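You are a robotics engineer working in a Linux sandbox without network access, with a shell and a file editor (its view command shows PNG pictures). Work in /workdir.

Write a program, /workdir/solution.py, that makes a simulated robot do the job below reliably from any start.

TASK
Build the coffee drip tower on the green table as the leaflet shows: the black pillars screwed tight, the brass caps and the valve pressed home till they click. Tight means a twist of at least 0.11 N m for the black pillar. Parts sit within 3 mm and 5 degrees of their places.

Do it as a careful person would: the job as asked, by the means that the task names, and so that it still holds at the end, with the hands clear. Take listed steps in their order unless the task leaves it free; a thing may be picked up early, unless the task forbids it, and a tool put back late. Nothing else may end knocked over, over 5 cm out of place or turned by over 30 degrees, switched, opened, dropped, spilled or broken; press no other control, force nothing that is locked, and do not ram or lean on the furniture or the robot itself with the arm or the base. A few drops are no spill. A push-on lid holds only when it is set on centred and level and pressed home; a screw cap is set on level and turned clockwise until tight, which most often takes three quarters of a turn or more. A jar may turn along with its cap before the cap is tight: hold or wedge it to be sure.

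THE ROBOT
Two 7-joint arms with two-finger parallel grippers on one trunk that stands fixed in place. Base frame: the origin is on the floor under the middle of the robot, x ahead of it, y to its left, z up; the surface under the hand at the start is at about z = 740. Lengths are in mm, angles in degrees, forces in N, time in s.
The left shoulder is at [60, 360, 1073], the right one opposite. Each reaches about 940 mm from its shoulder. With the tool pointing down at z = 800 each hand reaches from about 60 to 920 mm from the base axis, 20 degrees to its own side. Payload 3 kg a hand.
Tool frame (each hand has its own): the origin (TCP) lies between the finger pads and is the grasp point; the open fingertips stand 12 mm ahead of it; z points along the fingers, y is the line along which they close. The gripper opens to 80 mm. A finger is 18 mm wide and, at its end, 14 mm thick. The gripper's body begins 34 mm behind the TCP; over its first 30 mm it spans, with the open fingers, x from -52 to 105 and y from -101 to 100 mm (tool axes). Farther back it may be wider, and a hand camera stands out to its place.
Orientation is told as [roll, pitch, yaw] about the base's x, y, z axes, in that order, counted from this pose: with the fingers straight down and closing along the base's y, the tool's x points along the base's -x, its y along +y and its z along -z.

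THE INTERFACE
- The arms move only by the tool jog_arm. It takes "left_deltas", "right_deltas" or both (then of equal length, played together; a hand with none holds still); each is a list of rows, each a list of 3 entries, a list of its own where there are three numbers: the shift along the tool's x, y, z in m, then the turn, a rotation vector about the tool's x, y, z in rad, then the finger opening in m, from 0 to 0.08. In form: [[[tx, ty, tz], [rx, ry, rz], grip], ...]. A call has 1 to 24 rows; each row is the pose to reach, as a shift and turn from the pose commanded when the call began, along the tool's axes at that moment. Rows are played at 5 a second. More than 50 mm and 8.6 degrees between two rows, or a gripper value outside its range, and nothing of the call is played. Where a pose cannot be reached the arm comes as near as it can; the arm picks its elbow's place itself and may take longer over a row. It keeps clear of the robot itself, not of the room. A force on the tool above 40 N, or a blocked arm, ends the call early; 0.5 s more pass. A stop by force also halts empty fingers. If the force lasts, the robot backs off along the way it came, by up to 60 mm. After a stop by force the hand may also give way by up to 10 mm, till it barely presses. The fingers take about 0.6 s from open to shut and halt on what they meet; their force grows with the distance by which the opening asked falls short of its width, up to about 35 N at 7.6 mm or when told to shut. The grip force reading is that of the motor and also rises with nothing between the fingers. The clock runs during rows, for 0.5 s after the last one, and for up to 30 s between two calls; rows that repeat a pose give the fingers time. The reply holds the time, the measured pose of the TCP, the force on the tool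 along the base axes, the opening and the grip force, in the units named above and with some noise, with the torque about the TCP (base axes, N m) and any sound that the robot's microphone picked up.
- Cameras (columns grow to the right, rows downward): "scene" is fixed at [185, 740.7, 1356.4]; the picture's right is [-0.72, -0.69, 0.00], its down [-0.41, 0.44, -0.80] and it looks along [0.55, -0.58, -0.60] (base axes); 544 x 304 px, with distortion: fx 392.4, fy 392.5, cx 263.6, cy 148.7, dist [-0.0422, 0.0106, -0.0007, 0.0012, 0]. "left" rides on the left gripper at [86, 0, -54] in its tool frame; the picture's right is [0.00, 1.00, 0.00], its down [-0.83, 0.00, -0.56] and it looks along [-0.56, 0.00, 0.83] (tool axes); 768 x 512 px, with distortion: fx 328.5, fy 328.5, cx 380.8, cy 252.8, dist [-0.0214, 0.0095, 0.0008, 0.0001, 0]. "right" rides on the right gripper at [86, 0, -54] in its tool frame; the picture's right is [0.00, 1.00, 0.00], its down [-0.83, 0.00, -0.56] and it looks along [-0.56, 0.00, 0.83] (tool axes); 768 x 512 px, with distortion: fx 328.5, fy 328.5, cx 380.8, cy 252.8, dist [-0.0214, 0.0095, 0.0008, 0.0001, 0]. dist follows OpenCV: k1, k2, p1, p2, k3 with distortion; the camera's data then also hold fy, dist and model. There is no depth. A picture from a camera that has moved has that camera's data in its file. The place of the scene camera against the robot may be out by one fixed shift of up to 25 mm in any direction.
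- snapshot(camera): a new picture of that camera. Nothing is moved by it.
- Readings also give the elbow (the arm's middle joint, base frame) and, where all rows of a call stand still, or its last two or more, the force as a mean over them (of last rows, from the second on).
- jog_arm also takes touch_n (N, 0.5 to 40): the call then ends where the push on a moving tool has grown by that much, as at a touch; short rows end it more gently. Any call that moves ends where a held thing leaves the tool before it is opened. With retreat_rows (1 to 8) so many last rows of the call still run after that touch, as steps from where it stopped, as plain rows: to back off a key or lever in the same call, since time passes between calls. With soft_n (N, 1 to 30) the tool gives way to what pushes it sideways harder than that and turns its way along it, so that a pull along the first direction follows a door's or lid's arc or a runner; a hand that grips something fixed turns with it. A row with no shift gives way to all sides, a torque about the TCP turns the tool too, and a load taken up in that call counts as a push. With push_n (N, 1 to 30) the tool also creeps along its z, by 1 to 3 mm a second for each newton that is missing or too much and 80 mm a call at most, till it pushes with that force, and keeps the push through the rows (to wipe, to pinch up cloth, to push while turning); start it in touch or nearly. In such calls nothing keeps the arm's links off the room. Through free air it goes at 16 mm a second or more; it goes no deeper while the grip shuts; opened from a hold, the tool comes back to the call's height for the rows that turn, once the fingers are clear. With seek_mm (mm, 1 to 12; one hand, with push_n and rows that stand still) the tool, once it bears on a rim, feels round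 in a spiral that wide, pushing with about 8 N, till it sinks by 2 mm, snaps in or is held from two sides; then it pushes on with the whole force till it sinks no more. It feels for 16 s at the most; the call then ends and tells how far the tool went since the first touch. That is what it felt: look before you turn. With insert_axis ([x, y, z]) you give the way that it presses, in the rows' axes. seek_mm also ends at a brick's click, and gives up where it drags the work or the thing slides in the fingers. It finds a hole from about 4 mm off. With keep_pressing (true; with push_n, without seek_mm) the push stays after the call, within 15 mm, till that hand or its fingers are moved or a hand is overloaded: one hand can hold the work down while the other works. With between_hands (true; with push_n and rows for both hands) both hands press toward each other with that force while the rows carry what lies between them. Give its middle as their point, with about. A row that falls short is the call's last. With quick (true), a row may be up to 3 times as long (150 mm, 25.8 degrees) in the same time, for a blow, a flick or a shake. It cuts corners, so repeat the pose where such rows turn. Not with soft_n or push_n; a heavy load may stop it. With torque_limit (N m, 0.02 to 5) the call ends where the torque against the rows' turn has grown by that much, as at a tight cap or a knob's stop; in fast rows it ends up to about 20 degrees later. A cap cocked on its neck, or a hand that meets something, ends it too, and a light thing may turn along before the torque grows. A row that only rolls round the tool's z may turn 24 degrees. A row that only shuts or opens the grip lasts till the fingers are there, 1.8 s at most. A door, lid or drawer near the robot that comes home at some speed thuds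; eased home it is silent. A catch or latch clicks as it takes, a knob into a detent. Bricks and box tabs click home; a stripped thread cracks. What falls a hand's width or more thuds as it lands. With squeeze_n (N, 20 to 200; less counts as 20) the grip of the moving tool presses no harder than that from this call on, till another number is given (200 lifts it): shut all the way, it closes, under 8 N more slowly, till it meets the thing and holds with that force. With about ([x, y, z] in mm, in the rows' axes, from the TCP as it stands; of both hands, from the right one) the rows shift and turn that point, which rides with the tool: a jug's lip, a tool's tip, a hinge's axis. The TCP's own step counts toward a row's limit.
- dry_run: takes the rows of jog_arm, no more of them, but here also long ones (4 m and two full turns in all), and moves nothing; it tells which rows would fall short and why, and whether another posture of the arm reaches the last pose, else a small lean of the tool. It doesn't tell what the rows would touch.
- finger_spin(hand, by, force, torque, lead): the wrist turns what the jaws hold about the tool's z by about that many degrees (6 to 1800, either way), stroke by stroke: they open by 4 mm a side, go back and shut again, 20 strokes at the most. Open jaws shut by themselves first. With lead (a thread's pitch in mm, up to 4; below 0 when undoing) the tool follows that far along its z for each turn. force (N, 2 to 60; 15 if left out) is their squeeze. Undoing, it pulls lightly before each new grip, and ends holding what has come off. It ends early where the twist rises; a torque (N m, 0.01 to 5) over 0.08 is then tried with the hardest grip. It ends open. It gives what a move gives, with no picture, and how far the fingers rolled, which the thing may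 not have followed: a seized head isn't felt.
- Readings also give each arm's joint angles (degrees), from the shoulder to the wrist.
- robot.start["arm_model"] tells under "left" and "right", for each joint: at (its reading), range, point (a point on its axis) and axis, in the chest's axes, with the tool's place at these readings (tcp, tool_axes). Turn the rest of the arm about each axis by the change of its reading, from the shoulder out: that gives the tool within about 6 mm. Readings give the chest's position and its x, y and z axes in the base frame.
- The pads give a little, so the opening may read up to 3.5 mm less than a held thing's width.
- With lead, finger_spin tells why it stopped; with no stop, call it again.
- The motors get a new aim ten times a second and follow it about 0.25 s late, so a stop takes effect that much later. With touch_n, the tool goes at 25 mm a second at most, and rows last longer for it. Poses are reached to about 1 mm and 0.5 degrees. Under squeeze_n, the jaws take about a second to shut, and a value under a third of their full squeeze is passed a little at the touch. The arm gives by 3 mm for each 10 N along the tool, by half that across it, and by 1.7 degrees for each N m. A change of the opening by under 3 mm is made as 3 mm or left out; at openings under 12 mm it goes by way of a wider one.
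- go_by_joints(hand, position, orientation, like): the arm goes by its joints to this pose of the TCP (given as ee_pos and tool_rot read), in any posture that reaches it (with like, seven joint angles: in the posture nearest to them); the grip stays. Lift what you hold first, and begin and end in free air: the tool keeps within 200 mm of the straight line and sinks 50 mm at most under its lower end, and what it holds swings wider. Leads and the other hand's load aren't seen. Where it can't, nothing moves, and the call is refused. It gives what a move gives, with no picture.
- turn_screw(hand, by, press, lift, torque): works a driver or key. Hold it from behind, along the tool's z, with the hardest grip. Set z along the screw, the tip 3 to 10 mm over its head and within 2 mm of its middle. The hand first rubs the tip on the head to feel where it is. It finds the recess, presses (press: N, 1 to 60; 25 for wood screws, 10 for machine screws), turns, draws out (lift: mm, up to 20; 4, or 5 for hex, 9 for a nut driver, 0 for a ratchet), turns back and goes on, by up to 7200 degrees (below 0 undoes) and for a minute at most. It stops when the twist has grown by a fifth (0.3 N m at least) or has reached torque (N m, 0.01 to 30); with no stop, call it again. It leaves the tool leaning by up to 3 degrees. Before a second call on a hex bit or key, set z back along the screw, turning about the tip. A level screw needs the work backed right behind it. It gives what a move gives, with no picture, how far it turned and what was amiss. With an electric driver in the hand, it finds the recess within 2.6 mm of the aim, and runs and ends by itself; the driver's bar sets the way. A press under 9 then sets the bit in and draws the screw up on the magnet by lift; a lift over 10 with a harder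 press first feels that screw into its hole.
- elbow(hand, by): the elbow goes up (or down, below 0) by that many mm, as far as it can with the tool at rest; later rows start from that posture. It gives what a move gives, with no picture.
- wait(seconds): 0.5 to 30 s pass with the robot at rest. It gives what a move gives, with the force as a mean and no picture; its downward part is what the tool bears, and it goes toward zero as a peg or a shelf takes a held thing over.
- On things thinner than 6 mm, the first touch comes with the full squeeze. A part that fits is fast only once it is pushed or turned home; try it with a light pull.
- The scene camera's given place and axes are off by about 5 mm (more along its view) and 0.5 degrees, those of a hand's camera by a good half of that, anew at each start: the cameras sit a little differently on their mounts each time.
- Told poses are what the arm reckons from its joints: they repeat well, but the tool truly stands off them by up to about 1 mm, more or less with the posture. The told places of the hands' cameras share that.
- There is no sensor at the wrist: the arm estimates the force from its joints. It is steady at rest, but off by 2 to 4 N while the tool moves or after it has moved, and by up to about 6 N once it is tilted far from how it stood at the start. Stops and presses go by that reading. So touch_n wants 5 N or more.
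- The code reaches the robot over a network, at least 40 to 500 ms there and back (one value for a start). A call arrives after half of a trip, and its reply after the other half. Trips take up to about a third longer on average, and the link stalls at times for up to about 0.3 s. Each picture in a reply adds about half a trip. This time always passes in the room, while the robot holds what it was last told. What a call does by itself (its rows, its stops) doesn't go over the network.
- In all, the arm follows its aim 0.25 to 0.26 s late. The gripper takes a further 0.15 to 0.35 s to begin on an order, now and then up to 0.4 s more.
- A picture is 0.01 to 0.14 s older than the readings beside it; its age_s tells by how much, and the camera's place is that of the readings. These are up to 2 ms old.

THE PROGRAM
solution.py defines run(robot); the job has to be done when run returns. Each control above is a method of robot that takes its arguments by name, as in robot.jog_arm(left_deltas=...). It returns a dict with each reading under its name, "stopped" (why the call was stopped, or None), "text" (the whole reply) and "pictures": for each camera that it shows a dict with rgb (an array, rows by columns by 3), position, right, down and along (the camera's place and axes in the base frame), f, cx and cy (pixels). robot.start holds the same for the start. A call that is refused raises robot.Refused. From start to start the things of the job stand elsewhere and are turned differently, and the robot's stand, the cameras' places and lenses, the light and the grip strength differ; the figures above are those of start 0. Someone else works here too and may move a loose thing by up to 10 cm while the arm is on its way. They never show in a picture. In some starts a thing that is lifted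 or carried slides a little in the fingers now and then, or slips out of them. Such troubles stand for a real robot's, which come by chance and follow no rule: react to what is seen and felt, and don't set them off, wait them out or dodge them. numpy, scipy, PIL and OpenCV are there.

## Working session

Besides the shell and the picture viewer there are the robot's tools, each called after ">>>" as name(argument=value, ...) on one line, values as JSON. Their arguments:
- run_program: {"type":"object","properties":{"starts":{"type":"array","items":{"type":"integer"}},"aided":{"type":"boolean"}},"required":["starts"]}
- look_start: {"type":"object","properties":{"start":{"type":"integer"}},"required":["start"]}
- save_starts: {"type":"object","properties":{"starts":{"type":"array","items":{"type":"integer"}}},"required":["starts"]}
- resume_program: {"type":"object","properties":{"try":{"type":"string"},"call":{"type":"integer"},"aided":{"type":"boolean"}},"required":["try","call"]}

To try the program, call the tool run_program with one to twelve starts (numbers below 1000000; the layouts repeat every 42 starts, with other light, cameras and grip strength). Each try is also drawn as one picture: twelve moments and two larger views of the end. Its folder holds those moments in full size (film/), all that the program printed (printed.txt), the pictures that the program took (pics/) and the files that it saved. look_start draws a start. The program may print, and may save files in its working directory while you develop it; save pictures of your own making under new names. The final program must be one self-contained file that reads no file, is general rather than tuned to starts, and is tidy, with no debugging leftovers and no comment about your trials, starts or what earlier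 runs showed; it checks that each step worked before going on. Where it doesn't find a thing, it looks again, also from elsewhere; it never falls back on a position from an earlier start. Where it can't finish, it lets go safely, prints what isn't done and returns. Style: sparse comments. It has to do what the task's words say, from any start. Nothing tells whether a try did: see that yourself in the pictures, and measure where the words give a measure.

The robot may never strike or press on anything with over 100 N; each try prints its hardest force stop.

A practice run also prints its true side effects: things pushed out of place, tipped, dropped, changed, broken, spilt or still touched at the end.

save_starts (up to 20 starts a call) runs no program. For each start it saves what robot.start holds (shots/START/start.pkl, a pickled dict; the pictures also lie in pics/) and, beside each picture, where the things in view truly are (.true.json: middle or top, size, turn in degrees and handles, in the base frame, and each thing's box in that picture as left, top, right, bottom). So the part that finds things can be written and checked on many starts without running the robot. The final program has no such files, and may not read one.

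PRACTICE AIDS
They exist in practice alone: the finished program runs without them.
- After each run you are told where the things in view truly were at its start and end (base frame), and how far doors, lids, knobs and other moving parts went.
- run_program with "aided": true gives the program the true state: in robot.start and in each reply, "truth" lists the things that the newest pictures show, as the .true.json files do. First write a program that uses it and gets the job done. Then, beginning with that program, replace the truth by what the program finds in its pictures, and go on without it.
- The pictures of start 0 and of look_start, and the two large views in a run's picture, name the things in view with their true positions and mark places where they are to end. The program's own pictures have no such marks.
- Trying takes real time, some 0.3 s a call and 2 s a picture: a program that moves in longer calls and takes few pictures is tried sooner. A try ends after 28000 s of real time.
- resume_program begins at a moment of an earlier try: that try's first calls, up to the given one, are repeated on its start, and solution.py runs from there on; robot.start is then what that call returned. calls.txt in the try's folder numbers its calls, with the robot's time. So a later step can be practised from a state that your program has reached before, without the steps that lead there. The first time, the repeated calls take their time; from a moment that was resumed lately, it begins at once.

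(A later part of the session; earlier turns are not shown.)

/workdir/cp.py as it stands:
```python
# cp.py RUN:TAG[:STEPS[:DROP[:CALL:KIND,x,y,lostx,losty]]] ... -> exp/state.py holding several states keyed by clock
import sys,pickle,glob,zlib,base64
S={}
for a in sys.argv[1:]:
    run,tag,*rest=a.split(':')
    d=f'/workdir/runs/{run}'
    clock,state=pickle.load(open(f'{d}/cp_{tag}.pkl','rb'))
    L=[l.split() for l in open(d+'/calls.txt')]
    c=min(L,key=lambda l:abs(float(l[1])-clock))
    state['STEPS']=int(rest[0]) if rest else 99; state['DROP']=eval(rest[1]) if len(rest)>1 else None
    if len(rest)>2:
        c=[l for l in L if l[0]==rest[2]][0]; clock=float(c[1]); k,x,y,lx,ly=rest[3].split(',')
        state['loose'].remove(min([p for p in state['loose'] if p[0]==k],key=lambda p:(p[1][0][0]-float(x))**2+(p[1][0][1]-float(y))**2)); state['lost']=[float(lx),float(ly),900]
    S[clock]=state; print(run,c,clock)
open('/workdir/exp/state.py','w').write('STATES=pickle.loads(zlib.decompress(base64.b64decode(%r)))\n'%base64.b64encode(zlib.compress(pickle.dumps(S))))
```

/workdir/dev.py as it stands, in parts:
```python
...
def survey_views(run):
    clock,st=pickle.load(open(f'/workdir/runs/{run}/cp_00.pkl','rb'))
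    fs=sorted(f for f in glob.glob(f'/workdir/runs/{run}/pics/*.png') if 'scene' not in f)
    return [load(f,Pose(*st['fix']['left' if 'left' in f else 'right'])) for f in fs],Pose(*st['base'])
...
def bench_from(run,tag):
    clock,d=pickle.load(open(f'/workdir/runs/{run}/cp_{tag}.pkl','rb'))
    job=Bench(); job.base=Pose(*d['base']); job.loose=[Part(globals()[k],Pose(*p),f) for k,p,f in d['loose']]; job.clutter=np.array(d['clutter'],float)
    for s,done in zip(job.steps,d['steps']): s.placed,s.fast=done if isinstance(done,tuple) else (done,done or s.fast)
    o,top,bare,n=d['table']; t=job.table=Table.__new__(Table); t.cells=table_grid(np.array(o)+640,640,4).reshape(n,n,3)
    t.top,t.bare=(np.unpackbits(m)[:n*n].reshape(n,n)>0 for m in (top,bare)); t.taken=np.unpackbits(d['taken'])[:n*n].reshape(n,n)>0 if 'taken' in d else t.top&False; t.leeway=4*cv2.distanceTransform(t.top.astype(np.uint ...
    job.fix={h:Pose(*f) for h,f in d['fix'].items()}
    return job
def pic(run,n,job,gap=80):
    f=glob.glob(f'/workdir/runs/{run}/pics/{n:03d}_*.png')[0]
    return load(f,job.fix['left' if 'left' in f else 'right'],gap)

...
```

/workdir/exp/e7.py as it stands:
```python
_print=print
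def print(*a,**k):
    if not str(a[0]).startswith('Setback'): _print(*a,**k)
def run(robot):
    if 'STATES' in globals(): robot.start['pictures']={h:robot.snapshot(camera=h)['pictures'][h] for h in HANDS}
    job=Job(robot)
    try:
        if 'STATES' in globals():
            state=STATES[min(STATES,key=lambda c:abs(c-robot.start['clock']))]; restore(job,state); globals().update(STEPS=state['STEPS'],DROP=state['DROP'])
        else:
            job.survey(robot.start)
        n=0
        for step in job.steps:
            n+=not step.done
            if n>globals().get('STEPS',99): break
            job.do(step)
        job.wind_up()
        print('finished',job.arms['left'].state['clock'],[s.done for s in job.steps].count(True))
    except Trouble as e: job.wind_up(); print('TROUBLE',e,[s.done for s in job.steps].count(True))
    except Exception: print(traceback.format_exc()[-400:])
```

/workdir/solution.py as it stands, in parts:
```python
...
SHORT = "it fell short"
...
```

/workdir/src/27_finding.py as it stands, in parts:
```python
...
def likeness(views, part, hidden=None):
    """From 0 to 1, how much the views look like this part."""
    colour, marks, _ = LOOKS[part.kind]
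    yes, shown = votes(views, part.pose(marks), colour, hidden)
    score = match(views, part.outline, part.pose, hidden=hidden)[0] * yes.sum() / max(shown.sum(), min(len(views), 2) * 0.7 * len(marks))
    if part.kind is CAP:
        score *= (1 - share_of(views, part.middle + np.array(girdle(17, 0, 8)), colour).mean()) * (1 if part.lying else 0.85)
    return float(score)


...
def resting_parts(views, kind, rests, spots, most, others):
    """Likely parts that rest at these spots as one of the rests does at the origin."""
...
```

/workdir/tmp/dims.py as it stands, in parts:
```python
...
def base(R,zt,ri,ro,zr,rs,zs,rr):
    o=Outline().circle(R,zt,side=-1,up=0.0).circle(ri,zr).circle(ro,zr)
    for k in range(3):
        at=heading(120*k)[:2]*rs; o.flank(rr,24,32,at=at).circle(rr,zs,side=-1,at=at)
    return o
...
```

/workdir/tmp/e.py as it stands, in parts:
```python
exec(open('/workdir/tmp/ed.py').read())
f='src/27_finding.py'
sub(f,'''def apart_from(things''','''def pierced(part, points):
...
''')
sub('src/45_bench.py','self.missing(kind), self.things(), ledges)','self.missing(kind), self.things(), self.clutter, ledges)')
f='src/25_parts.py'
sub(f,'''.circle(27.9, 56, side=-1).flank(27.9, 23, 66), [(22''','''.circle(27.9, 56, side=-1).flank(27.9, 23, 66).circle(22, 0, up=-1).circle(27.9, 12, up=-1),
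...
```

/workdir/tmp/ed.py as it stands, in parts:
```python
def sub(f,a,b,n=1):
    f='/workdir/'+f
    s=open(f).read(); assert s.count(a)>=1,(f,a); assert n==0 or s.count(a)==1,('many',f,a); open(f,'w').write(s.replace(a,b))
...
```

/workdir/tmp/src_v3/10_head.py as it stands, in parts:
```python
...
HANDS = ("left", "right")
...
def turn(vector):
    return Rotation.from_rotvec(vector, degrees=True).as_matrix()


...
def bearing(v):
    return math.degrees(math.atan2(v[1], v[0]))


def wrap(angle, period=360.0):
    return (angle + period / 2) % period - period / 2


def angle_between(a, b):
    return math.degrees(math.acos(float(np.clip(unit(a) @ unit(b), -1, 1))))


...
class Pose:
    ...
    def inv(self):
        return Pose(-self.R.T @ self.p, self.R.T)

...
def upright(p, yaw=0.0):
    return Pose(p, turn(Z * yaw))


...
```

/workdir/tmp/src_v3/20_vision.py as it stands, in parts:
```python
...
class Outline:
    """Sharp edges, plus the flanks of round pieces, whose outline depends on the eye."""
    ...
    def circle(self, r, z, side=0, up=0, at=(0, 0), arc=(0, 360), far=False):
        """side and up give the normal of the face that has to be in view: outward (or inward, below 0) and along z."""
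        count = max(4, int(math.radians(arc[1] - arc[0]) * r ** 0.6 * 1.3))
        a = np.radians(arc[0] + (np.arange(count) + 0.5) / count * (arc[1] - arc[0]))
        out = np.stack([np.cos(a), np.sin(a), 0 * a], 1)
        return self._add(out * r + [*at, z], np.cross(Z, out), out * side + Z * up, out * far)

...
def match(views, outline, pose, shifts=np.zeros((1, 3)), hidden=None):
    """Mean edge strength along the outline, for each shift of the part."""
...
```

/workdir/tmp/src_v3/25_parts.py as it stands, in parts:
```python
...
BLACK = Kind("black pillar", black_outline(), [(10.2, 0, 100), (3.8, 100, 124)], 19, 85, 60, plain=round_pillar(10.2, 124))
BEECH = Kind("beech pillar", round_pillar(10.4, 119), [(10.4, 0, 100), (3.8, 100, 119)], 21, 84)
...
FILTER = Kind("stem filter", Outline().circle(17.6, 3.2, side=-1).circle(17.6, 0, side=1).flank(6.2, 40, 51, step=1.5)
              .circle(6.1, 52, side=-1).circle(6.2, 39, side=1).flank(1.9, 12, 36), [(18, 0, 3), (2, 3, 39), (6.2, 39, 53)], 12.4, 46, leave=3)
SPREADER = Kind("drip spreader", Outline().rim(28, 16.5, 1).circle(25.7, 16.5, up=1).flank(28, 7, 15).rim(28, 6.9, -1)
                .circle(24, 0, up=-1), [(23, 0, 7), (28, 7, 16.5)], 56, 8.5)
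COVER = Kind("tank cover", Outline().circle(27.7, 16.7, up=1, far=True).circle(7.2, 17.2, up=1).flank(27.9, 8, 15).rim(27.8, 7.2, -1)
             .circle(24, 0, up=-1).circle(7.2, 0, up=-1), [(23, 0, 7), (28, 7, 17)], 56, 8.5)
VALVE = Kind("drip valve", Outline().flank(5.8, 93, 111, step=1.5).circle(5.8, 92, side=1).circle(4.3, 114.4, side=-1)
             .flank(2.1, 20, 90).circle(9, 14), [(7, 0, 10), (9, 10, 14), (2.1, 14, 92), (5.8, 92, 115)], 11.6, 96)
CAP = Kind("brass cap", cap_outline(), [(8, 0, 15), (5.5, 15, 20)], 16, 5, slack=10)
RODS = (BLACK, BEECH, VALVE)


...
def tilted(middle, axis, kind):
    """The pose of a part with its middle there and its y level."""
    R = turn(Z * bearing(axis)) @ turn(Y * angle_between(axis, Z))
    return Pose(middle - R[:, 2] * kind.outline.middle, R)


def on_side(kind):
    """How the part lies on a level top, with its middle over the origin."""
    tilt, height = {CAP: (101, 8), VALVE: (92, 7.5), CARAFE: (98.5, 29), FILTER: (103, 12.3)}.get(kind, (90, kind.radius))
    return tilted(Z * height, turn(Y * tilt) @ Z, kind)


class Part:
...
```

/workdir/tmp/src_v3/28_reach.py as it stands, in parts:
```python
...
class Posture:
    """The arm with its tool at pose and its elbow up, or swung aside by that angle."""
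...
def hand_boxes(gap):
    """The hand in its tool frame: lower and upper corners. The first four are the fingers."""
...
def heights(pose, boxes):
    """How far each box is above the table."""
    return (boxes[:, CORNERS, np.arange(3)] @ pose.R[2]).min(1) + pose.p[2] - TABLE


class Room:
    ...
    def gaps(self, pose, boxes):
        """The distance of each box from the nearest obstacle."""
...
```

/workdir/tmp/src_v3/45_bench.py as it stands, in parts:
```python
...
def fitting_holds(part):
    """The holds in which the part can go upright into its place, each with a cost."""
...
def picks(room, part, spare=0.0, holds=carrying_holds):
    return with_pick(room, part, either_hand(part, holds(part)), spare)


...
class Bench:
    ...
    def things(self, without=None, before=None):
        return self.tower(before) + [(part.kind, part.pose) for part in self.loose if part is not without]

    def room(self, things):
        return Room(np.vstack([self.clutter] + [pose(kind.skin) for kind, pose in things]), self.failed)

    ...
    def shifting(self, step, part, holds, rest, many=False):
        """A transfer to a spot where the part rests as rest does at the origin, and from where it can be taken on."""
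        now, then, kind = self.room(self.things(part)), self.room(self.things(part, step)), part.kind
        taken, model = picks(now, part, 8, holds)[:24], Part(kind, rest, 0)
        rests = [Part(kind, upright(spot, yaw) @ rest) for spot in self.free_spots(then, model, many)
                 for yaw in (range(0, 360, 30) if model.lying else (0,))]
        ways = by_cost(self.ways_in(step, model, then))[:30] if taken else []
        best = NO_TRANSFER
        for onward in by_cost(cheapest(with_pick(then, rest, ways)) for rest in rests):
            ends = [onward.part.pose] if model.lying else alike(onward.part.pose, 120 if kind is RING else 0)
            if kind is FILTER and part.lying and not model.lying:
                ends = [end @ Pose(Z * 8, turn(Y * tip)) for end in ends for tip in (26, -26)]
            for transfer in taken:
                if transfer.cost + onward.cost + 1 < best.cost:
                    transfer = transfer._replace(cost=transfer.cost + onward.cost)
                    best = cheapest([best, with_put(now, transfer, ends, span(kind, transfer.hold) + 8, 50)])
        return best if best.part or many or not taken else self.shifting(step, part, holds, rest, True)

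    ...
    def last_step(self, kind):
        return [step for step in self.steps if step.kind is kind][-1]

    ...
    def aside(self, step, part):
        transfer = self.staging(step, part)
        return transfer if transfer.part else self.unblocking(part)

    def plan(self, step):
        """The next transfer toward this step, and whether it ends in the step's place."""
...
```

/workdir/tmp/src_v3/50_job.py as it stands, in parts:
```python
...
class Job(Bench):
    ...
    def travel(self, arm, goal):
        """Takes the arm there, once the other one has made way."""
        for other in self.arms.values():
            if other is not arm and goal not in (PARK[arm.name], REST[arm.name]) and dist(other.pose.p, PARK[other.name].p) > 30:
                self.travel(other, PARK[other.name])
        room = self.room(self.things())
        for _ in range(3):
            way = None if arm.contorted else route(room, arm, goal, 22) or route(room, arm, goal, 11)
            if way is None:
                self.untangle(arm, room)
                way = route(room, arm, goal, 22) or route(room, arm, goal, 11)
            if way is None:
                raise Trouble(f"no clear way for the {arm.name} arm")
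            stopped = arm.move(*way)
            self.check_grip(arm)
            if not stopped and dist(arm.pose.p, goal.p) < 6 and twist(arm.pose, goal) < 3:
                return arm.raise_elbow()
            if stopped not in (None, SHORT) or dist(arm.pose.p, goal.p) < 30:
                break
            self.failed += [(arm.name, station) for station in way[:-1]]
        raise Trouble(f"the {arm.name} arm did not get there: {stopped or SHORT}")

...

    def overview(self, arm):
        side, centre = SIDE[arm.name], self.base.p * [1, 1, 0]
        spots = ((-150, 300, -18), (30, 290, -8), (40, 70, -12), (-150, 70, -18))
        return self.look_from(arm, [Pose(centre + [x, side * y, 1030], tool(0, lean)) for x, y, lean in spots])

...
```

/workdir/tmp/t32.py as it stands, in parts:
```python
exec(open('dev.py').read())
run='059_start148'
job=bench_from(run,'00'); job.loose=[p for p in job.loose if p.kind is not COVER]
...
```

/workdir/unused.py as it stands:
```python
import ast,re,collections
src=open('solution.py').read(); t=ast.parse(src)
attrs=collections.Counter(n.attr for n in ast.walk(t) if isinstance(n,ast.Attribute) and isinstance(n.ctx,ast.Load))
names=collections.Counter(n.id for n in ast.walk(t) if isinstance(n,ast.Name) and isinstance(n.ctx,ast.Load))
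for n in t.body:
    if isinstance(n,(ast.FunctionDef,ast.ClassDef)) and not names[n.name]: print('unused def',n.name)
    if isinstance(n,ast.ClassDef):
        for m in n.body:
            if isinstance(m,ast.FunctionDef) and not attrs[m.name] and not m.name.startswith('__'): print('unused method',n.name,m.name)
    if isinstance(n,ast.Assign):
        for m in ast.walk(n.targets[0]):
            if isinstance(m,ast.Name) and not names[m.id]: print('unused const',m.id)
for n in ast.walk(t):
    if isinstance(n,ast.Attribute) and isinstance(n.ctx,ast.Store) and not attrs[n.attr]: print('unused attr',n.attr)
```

```bash
cd /workdir; cat > tmp/t33.py <<'E'
exec(open('dev.py').read())
HOLE=Outline().circle(7.2,17.2,up=1)
run='062_start148'; job=bench_from('059_start148','00'); job.loose=[p for p in job.loose if p.kind is not COVER]
views=[pic(run,n,job) for n in (129,131,134)]
def rep(tag,views,p): print(tag,p.middle,round(p.tilt),'like %.2f hole %.2f'%(likeness(views,p),match(views,HOLE,p.pose)[0]))
spots=job.table.spots(job.base.p,77,2.5)+Z*23
for vs,tag in ((views,'062'),([pic('059_start148',n,job) for n in (49,51,54)],'059a'),([pic('059_start148',n,job) for n in (78,81,85)],'059b'),([pic('059_start148',n,job) for n in (58,60,63,65,69,71,73,75)],'059c')):
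    for p in resting_parts(vs,COVER,[upright(np.zeros(3))],spots,1,job.things()): rep('false '+tag,vs,p)
for run in ['059_start%d'%s for s in (135,136,141,143,145,147,149)]:
    views,_=survey_views(run); views=views[2:16]; job=bench_from(run,'00')
    p=[p for p in job.loose if p.kind is COVER][0]; rep('true '+run,views,p); rep('   overview',views[:4]+views[7:11],p)
E
python3 tmp/t33.py
```

```text
false 062 [563.3   12.29 771.6 ] 0 like 0.57 hole 0.24
false 062 [508.99  26.86 771.6 ] 0 like 0.24 hole 0.24
false 062 [592.26  26.66 771.6 ] 0 like 0.24 hole 0.37
false 059a [586.71   7.43 771.6 ] 0 like 0.42 hole 0.11
false 059a [641.74   4.61 771.6 ] 0 like 0.24 hole 0.31
false 059a [553.87  15.79 771.6 ] 0 like 0.18 hole 0.30
false 059b [586.78  13.48 771.6 ] 0 like 0.42 hole 0.11
false 059b [652.39   0.33 771.6 ] 0 like 0.22 hole 0.29
false 059b [620.77 -34.98 771.6 ] 0 like 0.18 hole 0.19
false 059c [572.95  10.77 771.6 ] 0 like 0.39 hole 0.16
false 059c [637.78  -7.74 771.6 ] 0 like 0.27 hole 0.25
false 059c [546.87 -35.53 771.6 ] 0 like 0.20 hole 0.31
true 059_start135 [ 781.9  -155.79  748.6 ] 0 like 0.83 hole 0.88
   overview [ 781.9  -155.79  748.6 ] 0 like 0.85 hole 0.88
true 059_start136 [495.7   80.93 748.6 ] 0 like 0.83 hole 0.90
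   overview [495.7   80.93 748.6 ] 0 like 0.84 hole 0.89
true 059_start141 [721.02 174.24 748.6 ] 0 like 0.85 hole 0.89
   overview [721.02 174.24 748.6 ] 0 like 0.85 hole 0.89
true 059_start143 [764.98 -70.87 748.6 ] 0 like 0.85 hole 0.89
   overview [764.98 -70.87 748.6 ] 0 like 0.85 hole 0.89
true 059_start145 [779.6  168.21 748.6 ] 0 like 0.86 hole 0.90
   overview [779.6  168.21 748.6 ] 0 like 0.86 hole 0.90
true 059_start147 [822.68  74.12 748.6 ] 0 like 0.84 hole 0.90
   overview [822.68  74.12 748.6 ] 0 like 0.86 hole 0.90
true 059_start149 [852.69  84.16 748.6 ] 0 like 0.84 hole 0.90
   overview [852.69  84.16 748.6 ] 0 like 0.84 hole 0.91
```

```bash
cd /workdir; cat > tmp/p1.py <<'E'
exec(open('tmp/ed.py').read())
sub('src/27_finding.py','''0.85)
    return float(score)''','''0.85)
    if part.kind is COVER and not part.lying:
        score = min(score, match(views, COVER_HOLE, part.pose, hidden=hidden)[0] + 0.1)
    return float(score)''')
sub('src/25_parts.py','''RODS = (BLACK, BEECH, VALVE)
''','''RODS, DISCS = (BLACK, BEECH, VALVE), (FILTER, SPREADER, COVER)
COVER_HOLE = Outline().circle(7.2, 17.2, up=1)
''')
sub('src/45_bench.py','''            if kind is FILTER and part.lying and not model.lying:
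                ends = [end @ Pose(Z * 8, turn(Y * tip)) for end in ends for tip in (26, -26)]''','''            if kind in DISCS and part.lying and not model.lying:
                ends = [end @ Pose(Z * 0.44 * kind.solids[0, 2], turn(Y * tip)) for end in ends for tip in (26, -26)]''')
E
python3 tmp/p1.py; cat > tmp/t32.py <<'E'
exec(open('dev.py').read())
run='059_start148'
D=lambda g:'%.0f/%.0f'%(wrap(bearing(g.R[:,1])-90),np.degrees(np.arcsin(-g.R[2,0])))
for kind in (COVER,SPREADER):
  for name,pose in (('propped',tilted(np.array([664.7,-9.5,763.1]),np.array([.72,-.15,.67]),kind)),('edge',upright([400,130,740],30)@on_side(kind)),('edge far',upright([760,120,740],100)@on_side(kind)),('upturned',tilted(np.array([450,-60,748.6]),np.array([.01,0,-1]),kind))):
    part=Part(kind,pose)
    job=bench_from(run,'00'); job.loose=[p for p in job.loose if p.kind not in (COVER,kind)]+[part]
    step=job.last_step(kind); t=time.time()
    tr=job.aside(step,part)
    print(kind.name,name,*((tr.part.kind.name,tr.hand,'%.1f'%tr.cost,D(tr.start@tr.hold.inv()),tr.end.p,tr.end.axis,D(tr.end@tr.hold.inv())) if tr.part else ('NONE',)),'%.0fs'%(time.time()-t))
E
python3 tmp/t32.py
```

```text
tank cover propped tank cover right 20.7 168/-35 [400.   139.17 768.  ] [-0. -1.  0.] 90/7 5s
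tank cover edge tank cover left 12.6 -150/-28 [404.3  -56.88 768.  ] [-0.5   0.87  0.  ] -60/-28 5s
tank cover edge far NONE 0s
tank cover upturned tank cover left 18.7 -105/28 [ 392.55 -233.73  768.  ] [0.87 0.5  0.  ] -150/-61 8s
drip spreader propped drip spreader right 21.4 168/-35 [400.   138.82 768.  ] [-0. -1.  0.] 90/7 4s
drip spreader edge drip spreader left 12.4 -150/-28 [400.   -57.68 768.  ] [0. 1. 0.] -90/-28 4s
drip spreader edge far NONE 0s
drip spreader upturned drip spreader left 18.8 -105/28 [ 392.86 -233.56  768.  ] [0.87 0.5  0.  ] -150/-61 7s
```

```bash
cd /workdir; cat > tmp/t34.py <<'E'
exec(open('dev.py').read())
run='059_start148'
D=lambda g:'%.0f/%.0f'%(wrap(bearing(g.R[:,1])-90),np.degrees(np.arcsin(-g.R[2,0])))
kind=COVER
for name,pose in (('propped',tilted(np.array([664.7,-9.5,763.1]),np.array([.72,-.15,.67]),kind)),('edge',upright([400,130,740],30)@on_side(kind))):
    part=Part(kind,pose)
    job=bench_from(run,'00'); job.loose=[p for p in job.loose if p.kind not in (COVER,kind)]+[part]
    now=job.room(job.things(part))
    H=fitting_holds(part); print(name,[(D(pose@h.inv()),round(angle_between(h.axis,-Z)),round(c,1)) for h,c in H])
    P=picks(now,part,8,fitting_holds); print('  picks',[(t.hand,D(t.start@t.hold.inv()),round(t.cost,1)) for t in P])
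    for h,c in H:
        g=pose@h.inv(); b=hand_boxes(72); print('   ',D(g),g.p,heights(g,b).round(0),now.gaps(g,b).round(0),[round(Posture(n,g).excess) for n in HANDS])
    tr=job.shifting(job.last_step(kind),part,fitting_holds,upright(np.zeros(3))); print(tr.cost)
E
python3 tmp/t34.py | cut -c1-330
```

```text
propped [('-12/-0', 48, 3.2), ('168/0', 48, 3.2), ('-12/10', 58, 3.9), ('168/10', 38, 2.6), ('-12/-10', 38, 2.6), ('168/-10', 58, 3.9), ('168/20', 28, 2.2), ('-12/-20', 28, 2.2), ('168/28', 20, 1.9), ('-12/-28', 20, 1.9), ('168/35', 13, 1.8), ('-12/-35', 13, 1.8), ('168/42', 6, 1.8), ('-12/-42', 6, 1.8), ('168/49', 1, 2.0), ('-1
  picks []
    -12/-0 [667.16 -10.01 768.89] [ 17.  17.  34.  34.  63. 104.  70.  74.  95. 133.] [10. 12. 16. 18.  0. 46. 63. 51. 61. 22.] [-29, -27]
    168/0 [667.16 -10.01 768.89] [ 17.  17.  34.  34.  63. 104.  70.  74.  95. 133.] [12. 10. 18. 16.  0. 46. 36. 48. 79. 22.] [-29, -27]
    -12/10 [666.57  -9.89 768.84] [ 15.  15.  32.  32.  59.  97.  74.  54.  81. 117.] [11. 12. 14. 15.  0. 46. 61. 31. 55. 23.] [-14, -16]
    168/10 [667.76 -10.14 768.84] [ 15.  15.  32.  32.  59.  97.  74.  54.  81. 117.] [11.  9. 20. 18.  0. 46. 41. 38. 73. 22.] [-34, -41]
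    -12/-10 [667.76 -10.14 768.84] [ 15.  15.  32.  32.  59.  97.  60.  86.  97. 117.] [ 9. 11. 18. 20.  0. 46. 63. 59. 67. 22.] [-46, -41]
    168/-10 [666.57  -9.89 768.84] [ 15.  15.  32.  32.  59.  97.  60.  86.  97. 117.] [12. 11. 15. 14.  0. 46. 30. 60. 73. 23.] [-14, -16]
    168/20 [668.33 -10.26 768.68] [14. 14. 30. 30. 54. 88. 77. 34. 66. 99.] [10.  8. 22. 20.  0. 46. 47. 18. 56. 23.] [-15, -39]
    -12/-20 [668.33 -10.26 768.68] [14. 14. 30. 30. 54. 88. 49. 96. 97. 99.] [ 8. 10. 20. 22.  0. 46. 52. 64. 72. 23.] [-15, -39]
    168/28 [668.77 -10.35 768.48] [14. 14. 28. 28. 50. 80. 78. 17. 52. 83.] [10.  7. 22. 22.  0. 46. 51.  6. 43.  7.] [15, -14]
    -12/-28 [668.77 -10.35 768.48] [ 14.  14.  28.  28.  50.  80.  40. 102.  96.  83.] [ 7. 10. 22. 22.  0. 46. 45. 69. 76.  7.] [15, -14]
    168/35 [669.13 -10.42 768.26] [13. 13. 26. 26. 45. 71. 78.  3. 40. 68.] [10.  7. 21. 24.  0. 47. 55.  5. 33.  0.] [41, 8]
    -12/-35 [669.13 -10.42 768.26] [ 13.  13.  26.  26.  45.  71.  32. 107.  93.  68.] [ 7. 10. 24. 21.  0. 47. 40. 73. 80.  0.] [41, 8]
    168/42 [669.45 -10.49 767.99] [ 13.  13.  25.  25.  41.  62.  77. -12.  28.  52.] [10.  8. 20. 25.  0. 49. 58.  5. 25.  0.] [68, 30]
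    -12/-42 [669.45 -10.49 767.99] [ 13.  13.  25.  25.  41.  62.  24. 110.  90.  52.] [ 8. 10. 25. 20.  0. 49. 33. 77. 81.  0.] [68, 30]
    168/49 [669.75 -10.55 767.69] [ 13.  13.  23.  23.  36.  53.  76. -25.  16.  36.] [11.  9. 19. 26.  2. 39. 61.  5. 20.  0.] [93, 52]
    -12/-49 [669.75 -10.55 767.69] [ 13.  13.  23.  23.  36.  53.  15. 112.  85.  36.] [ 9. 11. 26. 19.  2. 39. 26. 80. 82.  0.] [93, 52]
inf
edge [('-150/28', 62, 4.8), ('30/-28', 62, 4.8), ('-150/35', 55, 4.6), ('30/-35', 55, 4.6), ('-150/42', 48, 4.6), ('30/-42', 48, 4.6), ('-150/49', 41, 4.7), ('30/-49', 41, 4.7)]
  picks []
    -150/28 [404.37 132.52 771.09] [16. 16. 31. 31. 52. 82. 80. 20. 55. 85.] [ 7. 26. 19. 14.  0. 34. 65. 10. 45. 45.] [-26, -33]
    30/-28 [404.37 132.52 771.09] [ 16.  16.  31.  31.  52.  82.  43. 105.  98.  85.] [26.  7. 14. 19.  0. 34. 35. 98. 77. 45.] [-26, -55]
    -150/35 [404.68 132.7  770.87] [16. 16. 29. 29. 48. 74. 81.  5. 43. 70.] [ 7. 26. 17. 14.  0. 33. 63.  0. 33. 37.] [-34, -32]
    30/-35 [404.68 132.7  770.87] [ 16.  16.  29.  29.  48.  74.  35. 110.  96.  70.] [26.  7. 14. 17.  0. 33. 26. 94. 75. 37.] [-34, -66]
    -150/42 [404.97 132.87 770.6 ] [16. 16. 27. 27. 43. 65. 80. -9. 31. 54.] [ 6. 25. 16. 13.  0. 32. 60.  0. 21. 27.] [-36, -33]
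    30/-42 [404.97 132.87 770.6 ] [ 16.  16.  27.  27.  43.  65.  26. 113.  92.  54.] [25.  6. 13. 16.  0. 32. 19. 90. 73. 27.] [-42, -47]
    -150/49 [405.23 133.02 770.3 ] [ 16.  16.  26.  26.  38.  55.  78. -22.  19.  38.] [ 6. 25. 14. 12.  0. 31. 58.  0.  9. 21.] [-35, -22]
    30/-49 [405.23 133.02 770.3 ] [ 16.  16.  26.  26.  38.  55.  18. 115.  88.  38.] [25.  6. 12. 14.  0. 31. 13. 86. 72. 21.] [-50, -22]
inf
```

```bash
cd /workdir; cat > tmp/t34.py <<'E'
exec(open('dev.py').read())
D=lambda g:'%.0f/%.0f'%(wrap(bearing(g.R[:,1])-90),np.degrees(np.arcsin(-g.R[2,0])))
for tag in ('01','02'):
    job=bench_from('062_start148',tag); tr,_=job.plan(job.steps[1])
    print(tr.part.kind.name,tr.part.middle,tr.hand,'%.1f'%tr.cost,D(tr.start@tr.hold.inv()),tr.end.p,tr.end.axis,D(tr.end@tr.hold.inv()))
E
python3 tmp/t34.py | cut -c1-330; python3 cp.py "062_start148:01:1"; ./mk.sh exp/util.py exp/state.py exp/hooks.py exp/e7.py
```

```text
tank cover [400.   130.62 768.  ] left 14.5 -90/-42 [ 400.   -349.38  750.12] [-0.   -0.44  0.9 ] -90/22
tank cover [400.   -49.38 768.  ] left 13.4 -90/-42 [ 400.   -349.38  750.12] [-0.   -0.44  0.9 ] -90/22
062_start148 ['88', '231.4', 's', 'jog_arm'] 231.4
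```

>>> resume_program(try="062_start148", call=88, aided=true)

```text
start 148: the program ran to its end; ended at 501 s after 66 calls; force stops 0; side effects: none; picture: runs/063_start148/film.png
truly, at the start (base frame, mm): beech pillar middle [653.0, -116.0, 811.0], turned -84.0 degrees; beech pillar middle [658.0, -170.0, 811.0], turned -84.0 degrees; beech pillar middle [664.0, -225.0, 811.0], turned -84.0 degrees; walnut ring middle [545.0, 186.0, 745.0], turned -98.0 degrees; walnut ring middle [703.0, 194.0, 745.0], turned -111.0 degrees; amber carafe middle [387.0, 236.0, 774.0], turned 15.0 degrees; grounds glass middle [489.0, 330.0, 774.0], turned 90.0 degrees; blue drip tank middle [717.0, 328.0, 779.0], turned -133.0 degrees; stem filter middle [815.0, -288.0, 766.0], turned 23.0 degrees; drip spreader middle [781.0, -84.0, 748.0], turned -121.0 degrees; tank cover middle [712.0, 29.0, 748.0], turned -107.0 degrees; black pillar middle [583.0, -123.0, 814.0], turned -84.0 degrees; brass cap middle [433.0, 75.0, 748.0], turned 75.0 degrees; black pillar middle [589.0, -178.0, 814.0], turned -84.0 degrees; brass cap middle [439.0, -184.0, 748.0], turned -168.0 degrees; black pillar middle [595.0, -232.0, 814.0], turned -84.0 degrees
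truly, at the end (base frame, mm): beech pillar middle [653.0, -116.0, 811.0], turned -84.0 degrees; beech pillar middle [659.0, -170.0, 811.0], turned -84.0 degrees; beech pillar middle [664.0, -225.0, 811.0], turned -84.0 degrees; walnut ring middle [545.0, 186.0, 745.0], turned -98.0 degrees; walnut ring middle [703.0, 194.0, 745.0], turned -111.0 degrees; amber carafe middle [387.0, 236.0, 774.0], turned 15.0 degrees; grounds glass middle [489.0, 330.0, 774.0], turned 90.0 degrees; blue drip tank middle [717.0, 328.0, 779.0], turned -133.0 degrees; stem filter middle [815.0, -288.0, 766.0], turned 23.0 degrees; drip spreader middle [781.0, -84.0, 748.0], turned -121.0 degrees; tank cover middle [398.0, -293.0, 748.0], turned 165.0 degrees; black pillar middle [639.0, 6.0, 825.0], turned -68.0 degrees; brass cap middle [433.0, 75.0, 748.0], turned 75.0 degrees; black pillar middle [589.0, -178.0, 814.0], turned -84.0 degrees; brass cap middle [439.0, -184.0, 748.0], turned -168.0 degrees; black pillar middle [595.0, -232.0, 814.0], turned -84.0 degrees
finished 500.7 2
```

```bash
cd /workdir; sed -n 1,30p runs/063_start148/log.txt | cut -c1-200
```

```text
PLAN tank cover left cost 14.5 pick [400.  130.6 768. ] -90/-42 stage [ 400.  -349.4  750.1] -90/22 6.1s
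  likeness 0.53 [400.2 130.9 768. ] T[400.0, 131.0, 768.0] tilt 90 d001
  took: moved [0.2 0.2 0. ] gap 53.9 hold [-0.4  0.   0.2] [0. 0. 0.]
  elbow left crook 157 off 134 -> 45 [1.3 0.3 0.5]
!! TROUBLE the tank cover slipped out
SEEK [ 399.7 -352.7  812.7]
    [jog_arm left 261s] stopped in row 1 (left hand): the held thing left the tool; the commanded pose is now the measured one z 814.1 F [ 0.9  1.2 -1.1] gap 0.0
  travel failed the left arm did not get there: stopped in row 1 (left hand): the held thing left the tool; the commanded pose is now the measured one [ 399.5 -349.5  814.1] [ 430.  500. 1100.] [-16.8
  travel failed the left arm did not get there: stopped in row 1 (left hand): the held thing left the tool; the commanded pose is now the measured one [ 432.  -498.6 1103.1] [ 389.9 -319.1  930. ] [-0
  refresh 3 base [0.3 0.3] -0.0 forgot []
  stock 3 False []
  refresh 8 base [-0.4 -0.8] 0.0 forgot []
  stock 8 True [('tank cover', [398.0, -293.0, 749.0], 0, 0.84, 'T[398.0, -293.0, 748.0] tilt 0')]
PLAN black pillar left cost 2.9 pick [ 583.1 -122.5  813.6] -54/-0 put -30/-0 10.7s
  likeness 0.87 [ 582.4 -123.1  813.6] T[583.0, -123.0, 814.0] tilt 0 d002
  took: moved [-0.7 -0.6  0. ] gap 18.7 hold [0.4 0.  0.5] [0. 0. 0.]
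  hold [-0.4 -0.2 -0.4] [-0.3 -0.  -0. ] score 0.86 gap 18.7 [638.    9.8 871.6] tilt 0.4 T[639.0, 10.0, 872.0] tilt 1 d003
  tower [580.    9.7] 0.0 guides [ 0. -0.] 0.0 score 0.88 0.88 d004
    [jog_arm left 367s] touch z 864.5 F [-0.8  0.   0.1] gap 18.7
  inserted: short 4.4
    [finger_spin left 430s] fingers rolled: 1000.0 | strokes: 7 z 860.4 F [0.9 0.5 0. ] gap 29.8
    [finger_spin left 467s] fingers rolled: 418.0 | strokes: 5 | stopped: the twist at the wrist rose to the torque asked for z 859.4 F [-0.2  0.3 -0.2] gap 29.8
    [finger_spin left 480s] fingers rolled: 2.0 | strokes: 2 | stopped: the twist at the wrist rose to the torque asked for z 859.2 F [ 0.1 -0.6  0.6] gap 29.8
  seat 0.80 [-0.5 -0.3] base [581.6  14.9] -9.0 T[639.0, 6.0, 825.0] tilt 0 d005
== checkpoint 01 clock 483.9 wall 429
  elbow left crook 314 off 222 -> 35 [ 0.2  0.4 -0.2]
  elbow right crook 314 off 124 -> 34 [ 0.1 -0.8 -0.1]
```

```bash
cd /workdir; cat src/30_arm.py src/10_head.py
```

```text
# ---------------------------------------------------------------- the arms

SHORT = "it fell short"


def between(a, b, share):
    return Pose(a.p + (b.p - a.p) * share, a.R @ turn(turn_of(a.R.T @ b.R) * share))


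def steps_to(a, b, shift=40.0, swing=7.5):
    turning = turn_of(a.R.T @ b.R)
    count = max(1, math.ceil(dist(a.p, b.p) / shift), math.ceil(np.linalg.norm(turning) / swing))
    shares = np.arange(1, count + 1)[:, None] / count
    return [Pose(p, a.R @ R) for p, R in zip(a.p + (b.p - a.p) * shares, turn(turning * shares))]


class Arm:
    def __init__(self, robot, name, state):
        self.robot, self.name, self.state = robot, name, state
        self.opening = min(80.0, self.gap)
        self.fix, self.tint = Pose(np.zeros(3)), table_tint(state["pictures"][name]["rgb"])
        self.part = self.hold = None
        self.clicked = False

    @property
    def pose(self):
        rpy = Rotation.from_euler("xyz", self.state[self.name + "_tool_rot"], degrees=True)
        return Pose(self.state[self.name + "_ee_pos"], rpy.as_matrix() @ DOWN)

    @property
    def gap(self):
        return float(self.state[self.name + "_finger_gap"])

    @property
    def strayed(self):
        posture = Posture(self.name, self.pose)
        return dist(posture.elbow, self.state[self.name + "_elbow"]) > max(math.radians(STRAY) * posture.crook, 35)

    @property
    def contorted(self):
        sag = Posture(self.name, self.pose).elbow[2] - self.state[self.name + "_elbow"][2]
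        return sag > 140 or max(map(abs, self.state[self.name + "_joint angles"][:3])) > 140

    @property
    def load(self):
        return [(self.part.kind, self.pose @ self.hold)] if self.part else []

    def call(self, control, **arguments):
        try:
            reply = getattr(self.robot, control)(**arguments)
        except self.robot.Refused as refusal:
            raise Trouble(f"{control} was refused: {refusal}") from refusal
        self.state.update(reply)
        self.clicked |= any(line.startswith("heard") and "snap" in line for line in reply["text"].splitlines())
        return reply

    def rows(self, poses):
        back = self.pose.inv()
        moves = [back @ pose for pose in poses]
        return [[(m.p / 1000).tolist(), np.radians(turn_of(m.R)).tolist(), self.opening / 1000] for m in moves]

    def jog(self, poses, **options):
        return self.call("jog_arm", **{self.name + "_deltas": self.rows(poses)}, **options)

    def move(self, *stations, shift=40.0, **options):
        """Goes through the stations in straight lines, easing in and out of each; gives why it stopped, if it did."""
        poses = []
        for a, b in zip((self.pose, *stations), stations):
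            steps = steps_to(a, b, shift)
            if len(steps) > 2 and shift > 10:
                steps = [between(a, steps[0], 0.4), *steps[:-1], between(steps[-2], b, 0.6), b]
            poses += steps + [b] * (b is not stations[-1])
        for i in range(0, len(poses), 24):
            if i and (dist(self.pose.p, poses[i].p) > 49 or twist(self.pose, poses[i]) > 8.5):
                return SHORT
            stopped = self.jog(poses[i:i + 24], **options)["stopped"]
            if stopped:
                return stopped
        return None

    def lift(self, by, **options):
        return self.move(self.pose.shifted(Z * by), **options)

    def grip(self, opening, **options):
        self.opening = float(np.clip(opening, 0, 80))
        self.jog([self.pose] * 2, **options)

    def raise_elbow(self):
        for _ in range(2):
            if self.strayed:
                with contextlib.suppress(Trouble):
                    self.call("elbow", hand=self.name, by=150)

    def view_in(self, reply):
        return View(reply["pictures"][self.name], self.gap, self.fix, self.tint)

    def look(self):
        return self.view_in(self.robot.snapshot(camera=self.name))


"""Builds the coffee drip tower. Lengths are in mm and angles in degrees, base frame, unless said otherwise."""
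import collections
import contextlib
import copy
import itertools
import math

import cv2
import numpy as np
from scipy.spatial import cKDTree
from scipy.spatial.transform import Rotation

HANDS = ("left", "right")
SIDE = {"left": 1, "right": -1}
TABLE = 740.0
X, Y, Z = np.eye(3)
DOWN = np.diag([-1.0, 1.0, -1.0])
LENS = np.array([86.2, 0.0, -54.1])
GAZE = np.array([-0.562, 0.0, 0.827]) / math.hypot(0.562, 0.827)
MOUNT = np.array([Y, np.cross(GAZE, Y), GAZE]).T


class Trouble(Exception):
    """A step did not work."""


def first(items):
    return items[0]


def unit(v):
    v = np.asarray(v, float)
    return v / np.maximum(np.linalg.norm(v, axis=-1, keepdims=True), 1e-9)


def dist(a, b):
    return float(np.linalg.norm(np.asarray(a, float) - b))


def turn(vector):
    return Rotation.from_rotvec(vector, degrees=True).as_matrix()


def turn_of(matrix):
    return Rotation.from_matrix(matrix).as_rotvec(degrees=True)


def heading(angle):
    return np.array([math.cos(math.radians(angle)), math.sin(math.radians(angle)), 0.0])


def bearing(v):
    return math.degrees(math.atan2(v[1], v[0]))


def wrap(angle, period=360.0):
    return (angle + period / 2) % period - period / 2


def angle_between(a, b):
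    return math.degrees(math.acos(float(np.clip(unit(a) @ unit(b), -1, 1))))


def tool(yaw, lean=0.0):
    """Fingers down, camera looking toward yaw; a lean swings the fingertips that way."""
    return turn(Z * yaw) @ turn(Y * -lean) @ DOWN


class Pose:
    def __init__(self, p, R=None):
        self.p = np.array(p, float)
        self.R = np.eye(3) if R is None else np.array(R, float)

    def __matmul__(self, other):
        return Pose(self.p + self.R @ other.p, self.R @ other.R)

    def __call__(self, points):
        return np.asarray(points, float) @ self.R.T + self.p

    def inv(self):
        return Pose(-self.R.T @ self.p, self.R.T)

    def shifted(self, by):
        return Pose(self.p + by, self.R)

    @property
    def axis(self):
        return self.R[:, 2]

    @property
    def yaw(self):
        return bearing(self.R[:, 0])


def upright(p, yaw=0.0):
    return Pose(p, turn(Z * yaw))


def alike(pose, period):
    return [pose @ upright([0, 0, 0], a) for a in range(0, 360, period or 15)]


def twist(a, b):
    return math.degrees(math.acos(min(max((np.sum(a.R * b.R) - 1) / 2, -1), 1)))
```

```bash
cd /workdir; cat > tmp/p1.py <<'E'
exec(open('tmp/ed.py').read())
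sub('src/50_job.py','''            if stopped not in (None, SHORT) or dist''','''            if stopped and "left the tool" in stopped:
                continue
            if stopped not in (None, SHORT) or dist''')
E
python3 tmp/p1.py; ./mk.sh; python3 unused.py; wc -l solution.py; cp solution.py tmp/final_v3.py; cp -r src tmp/src_v4
```

```text
2087 solution.py
```

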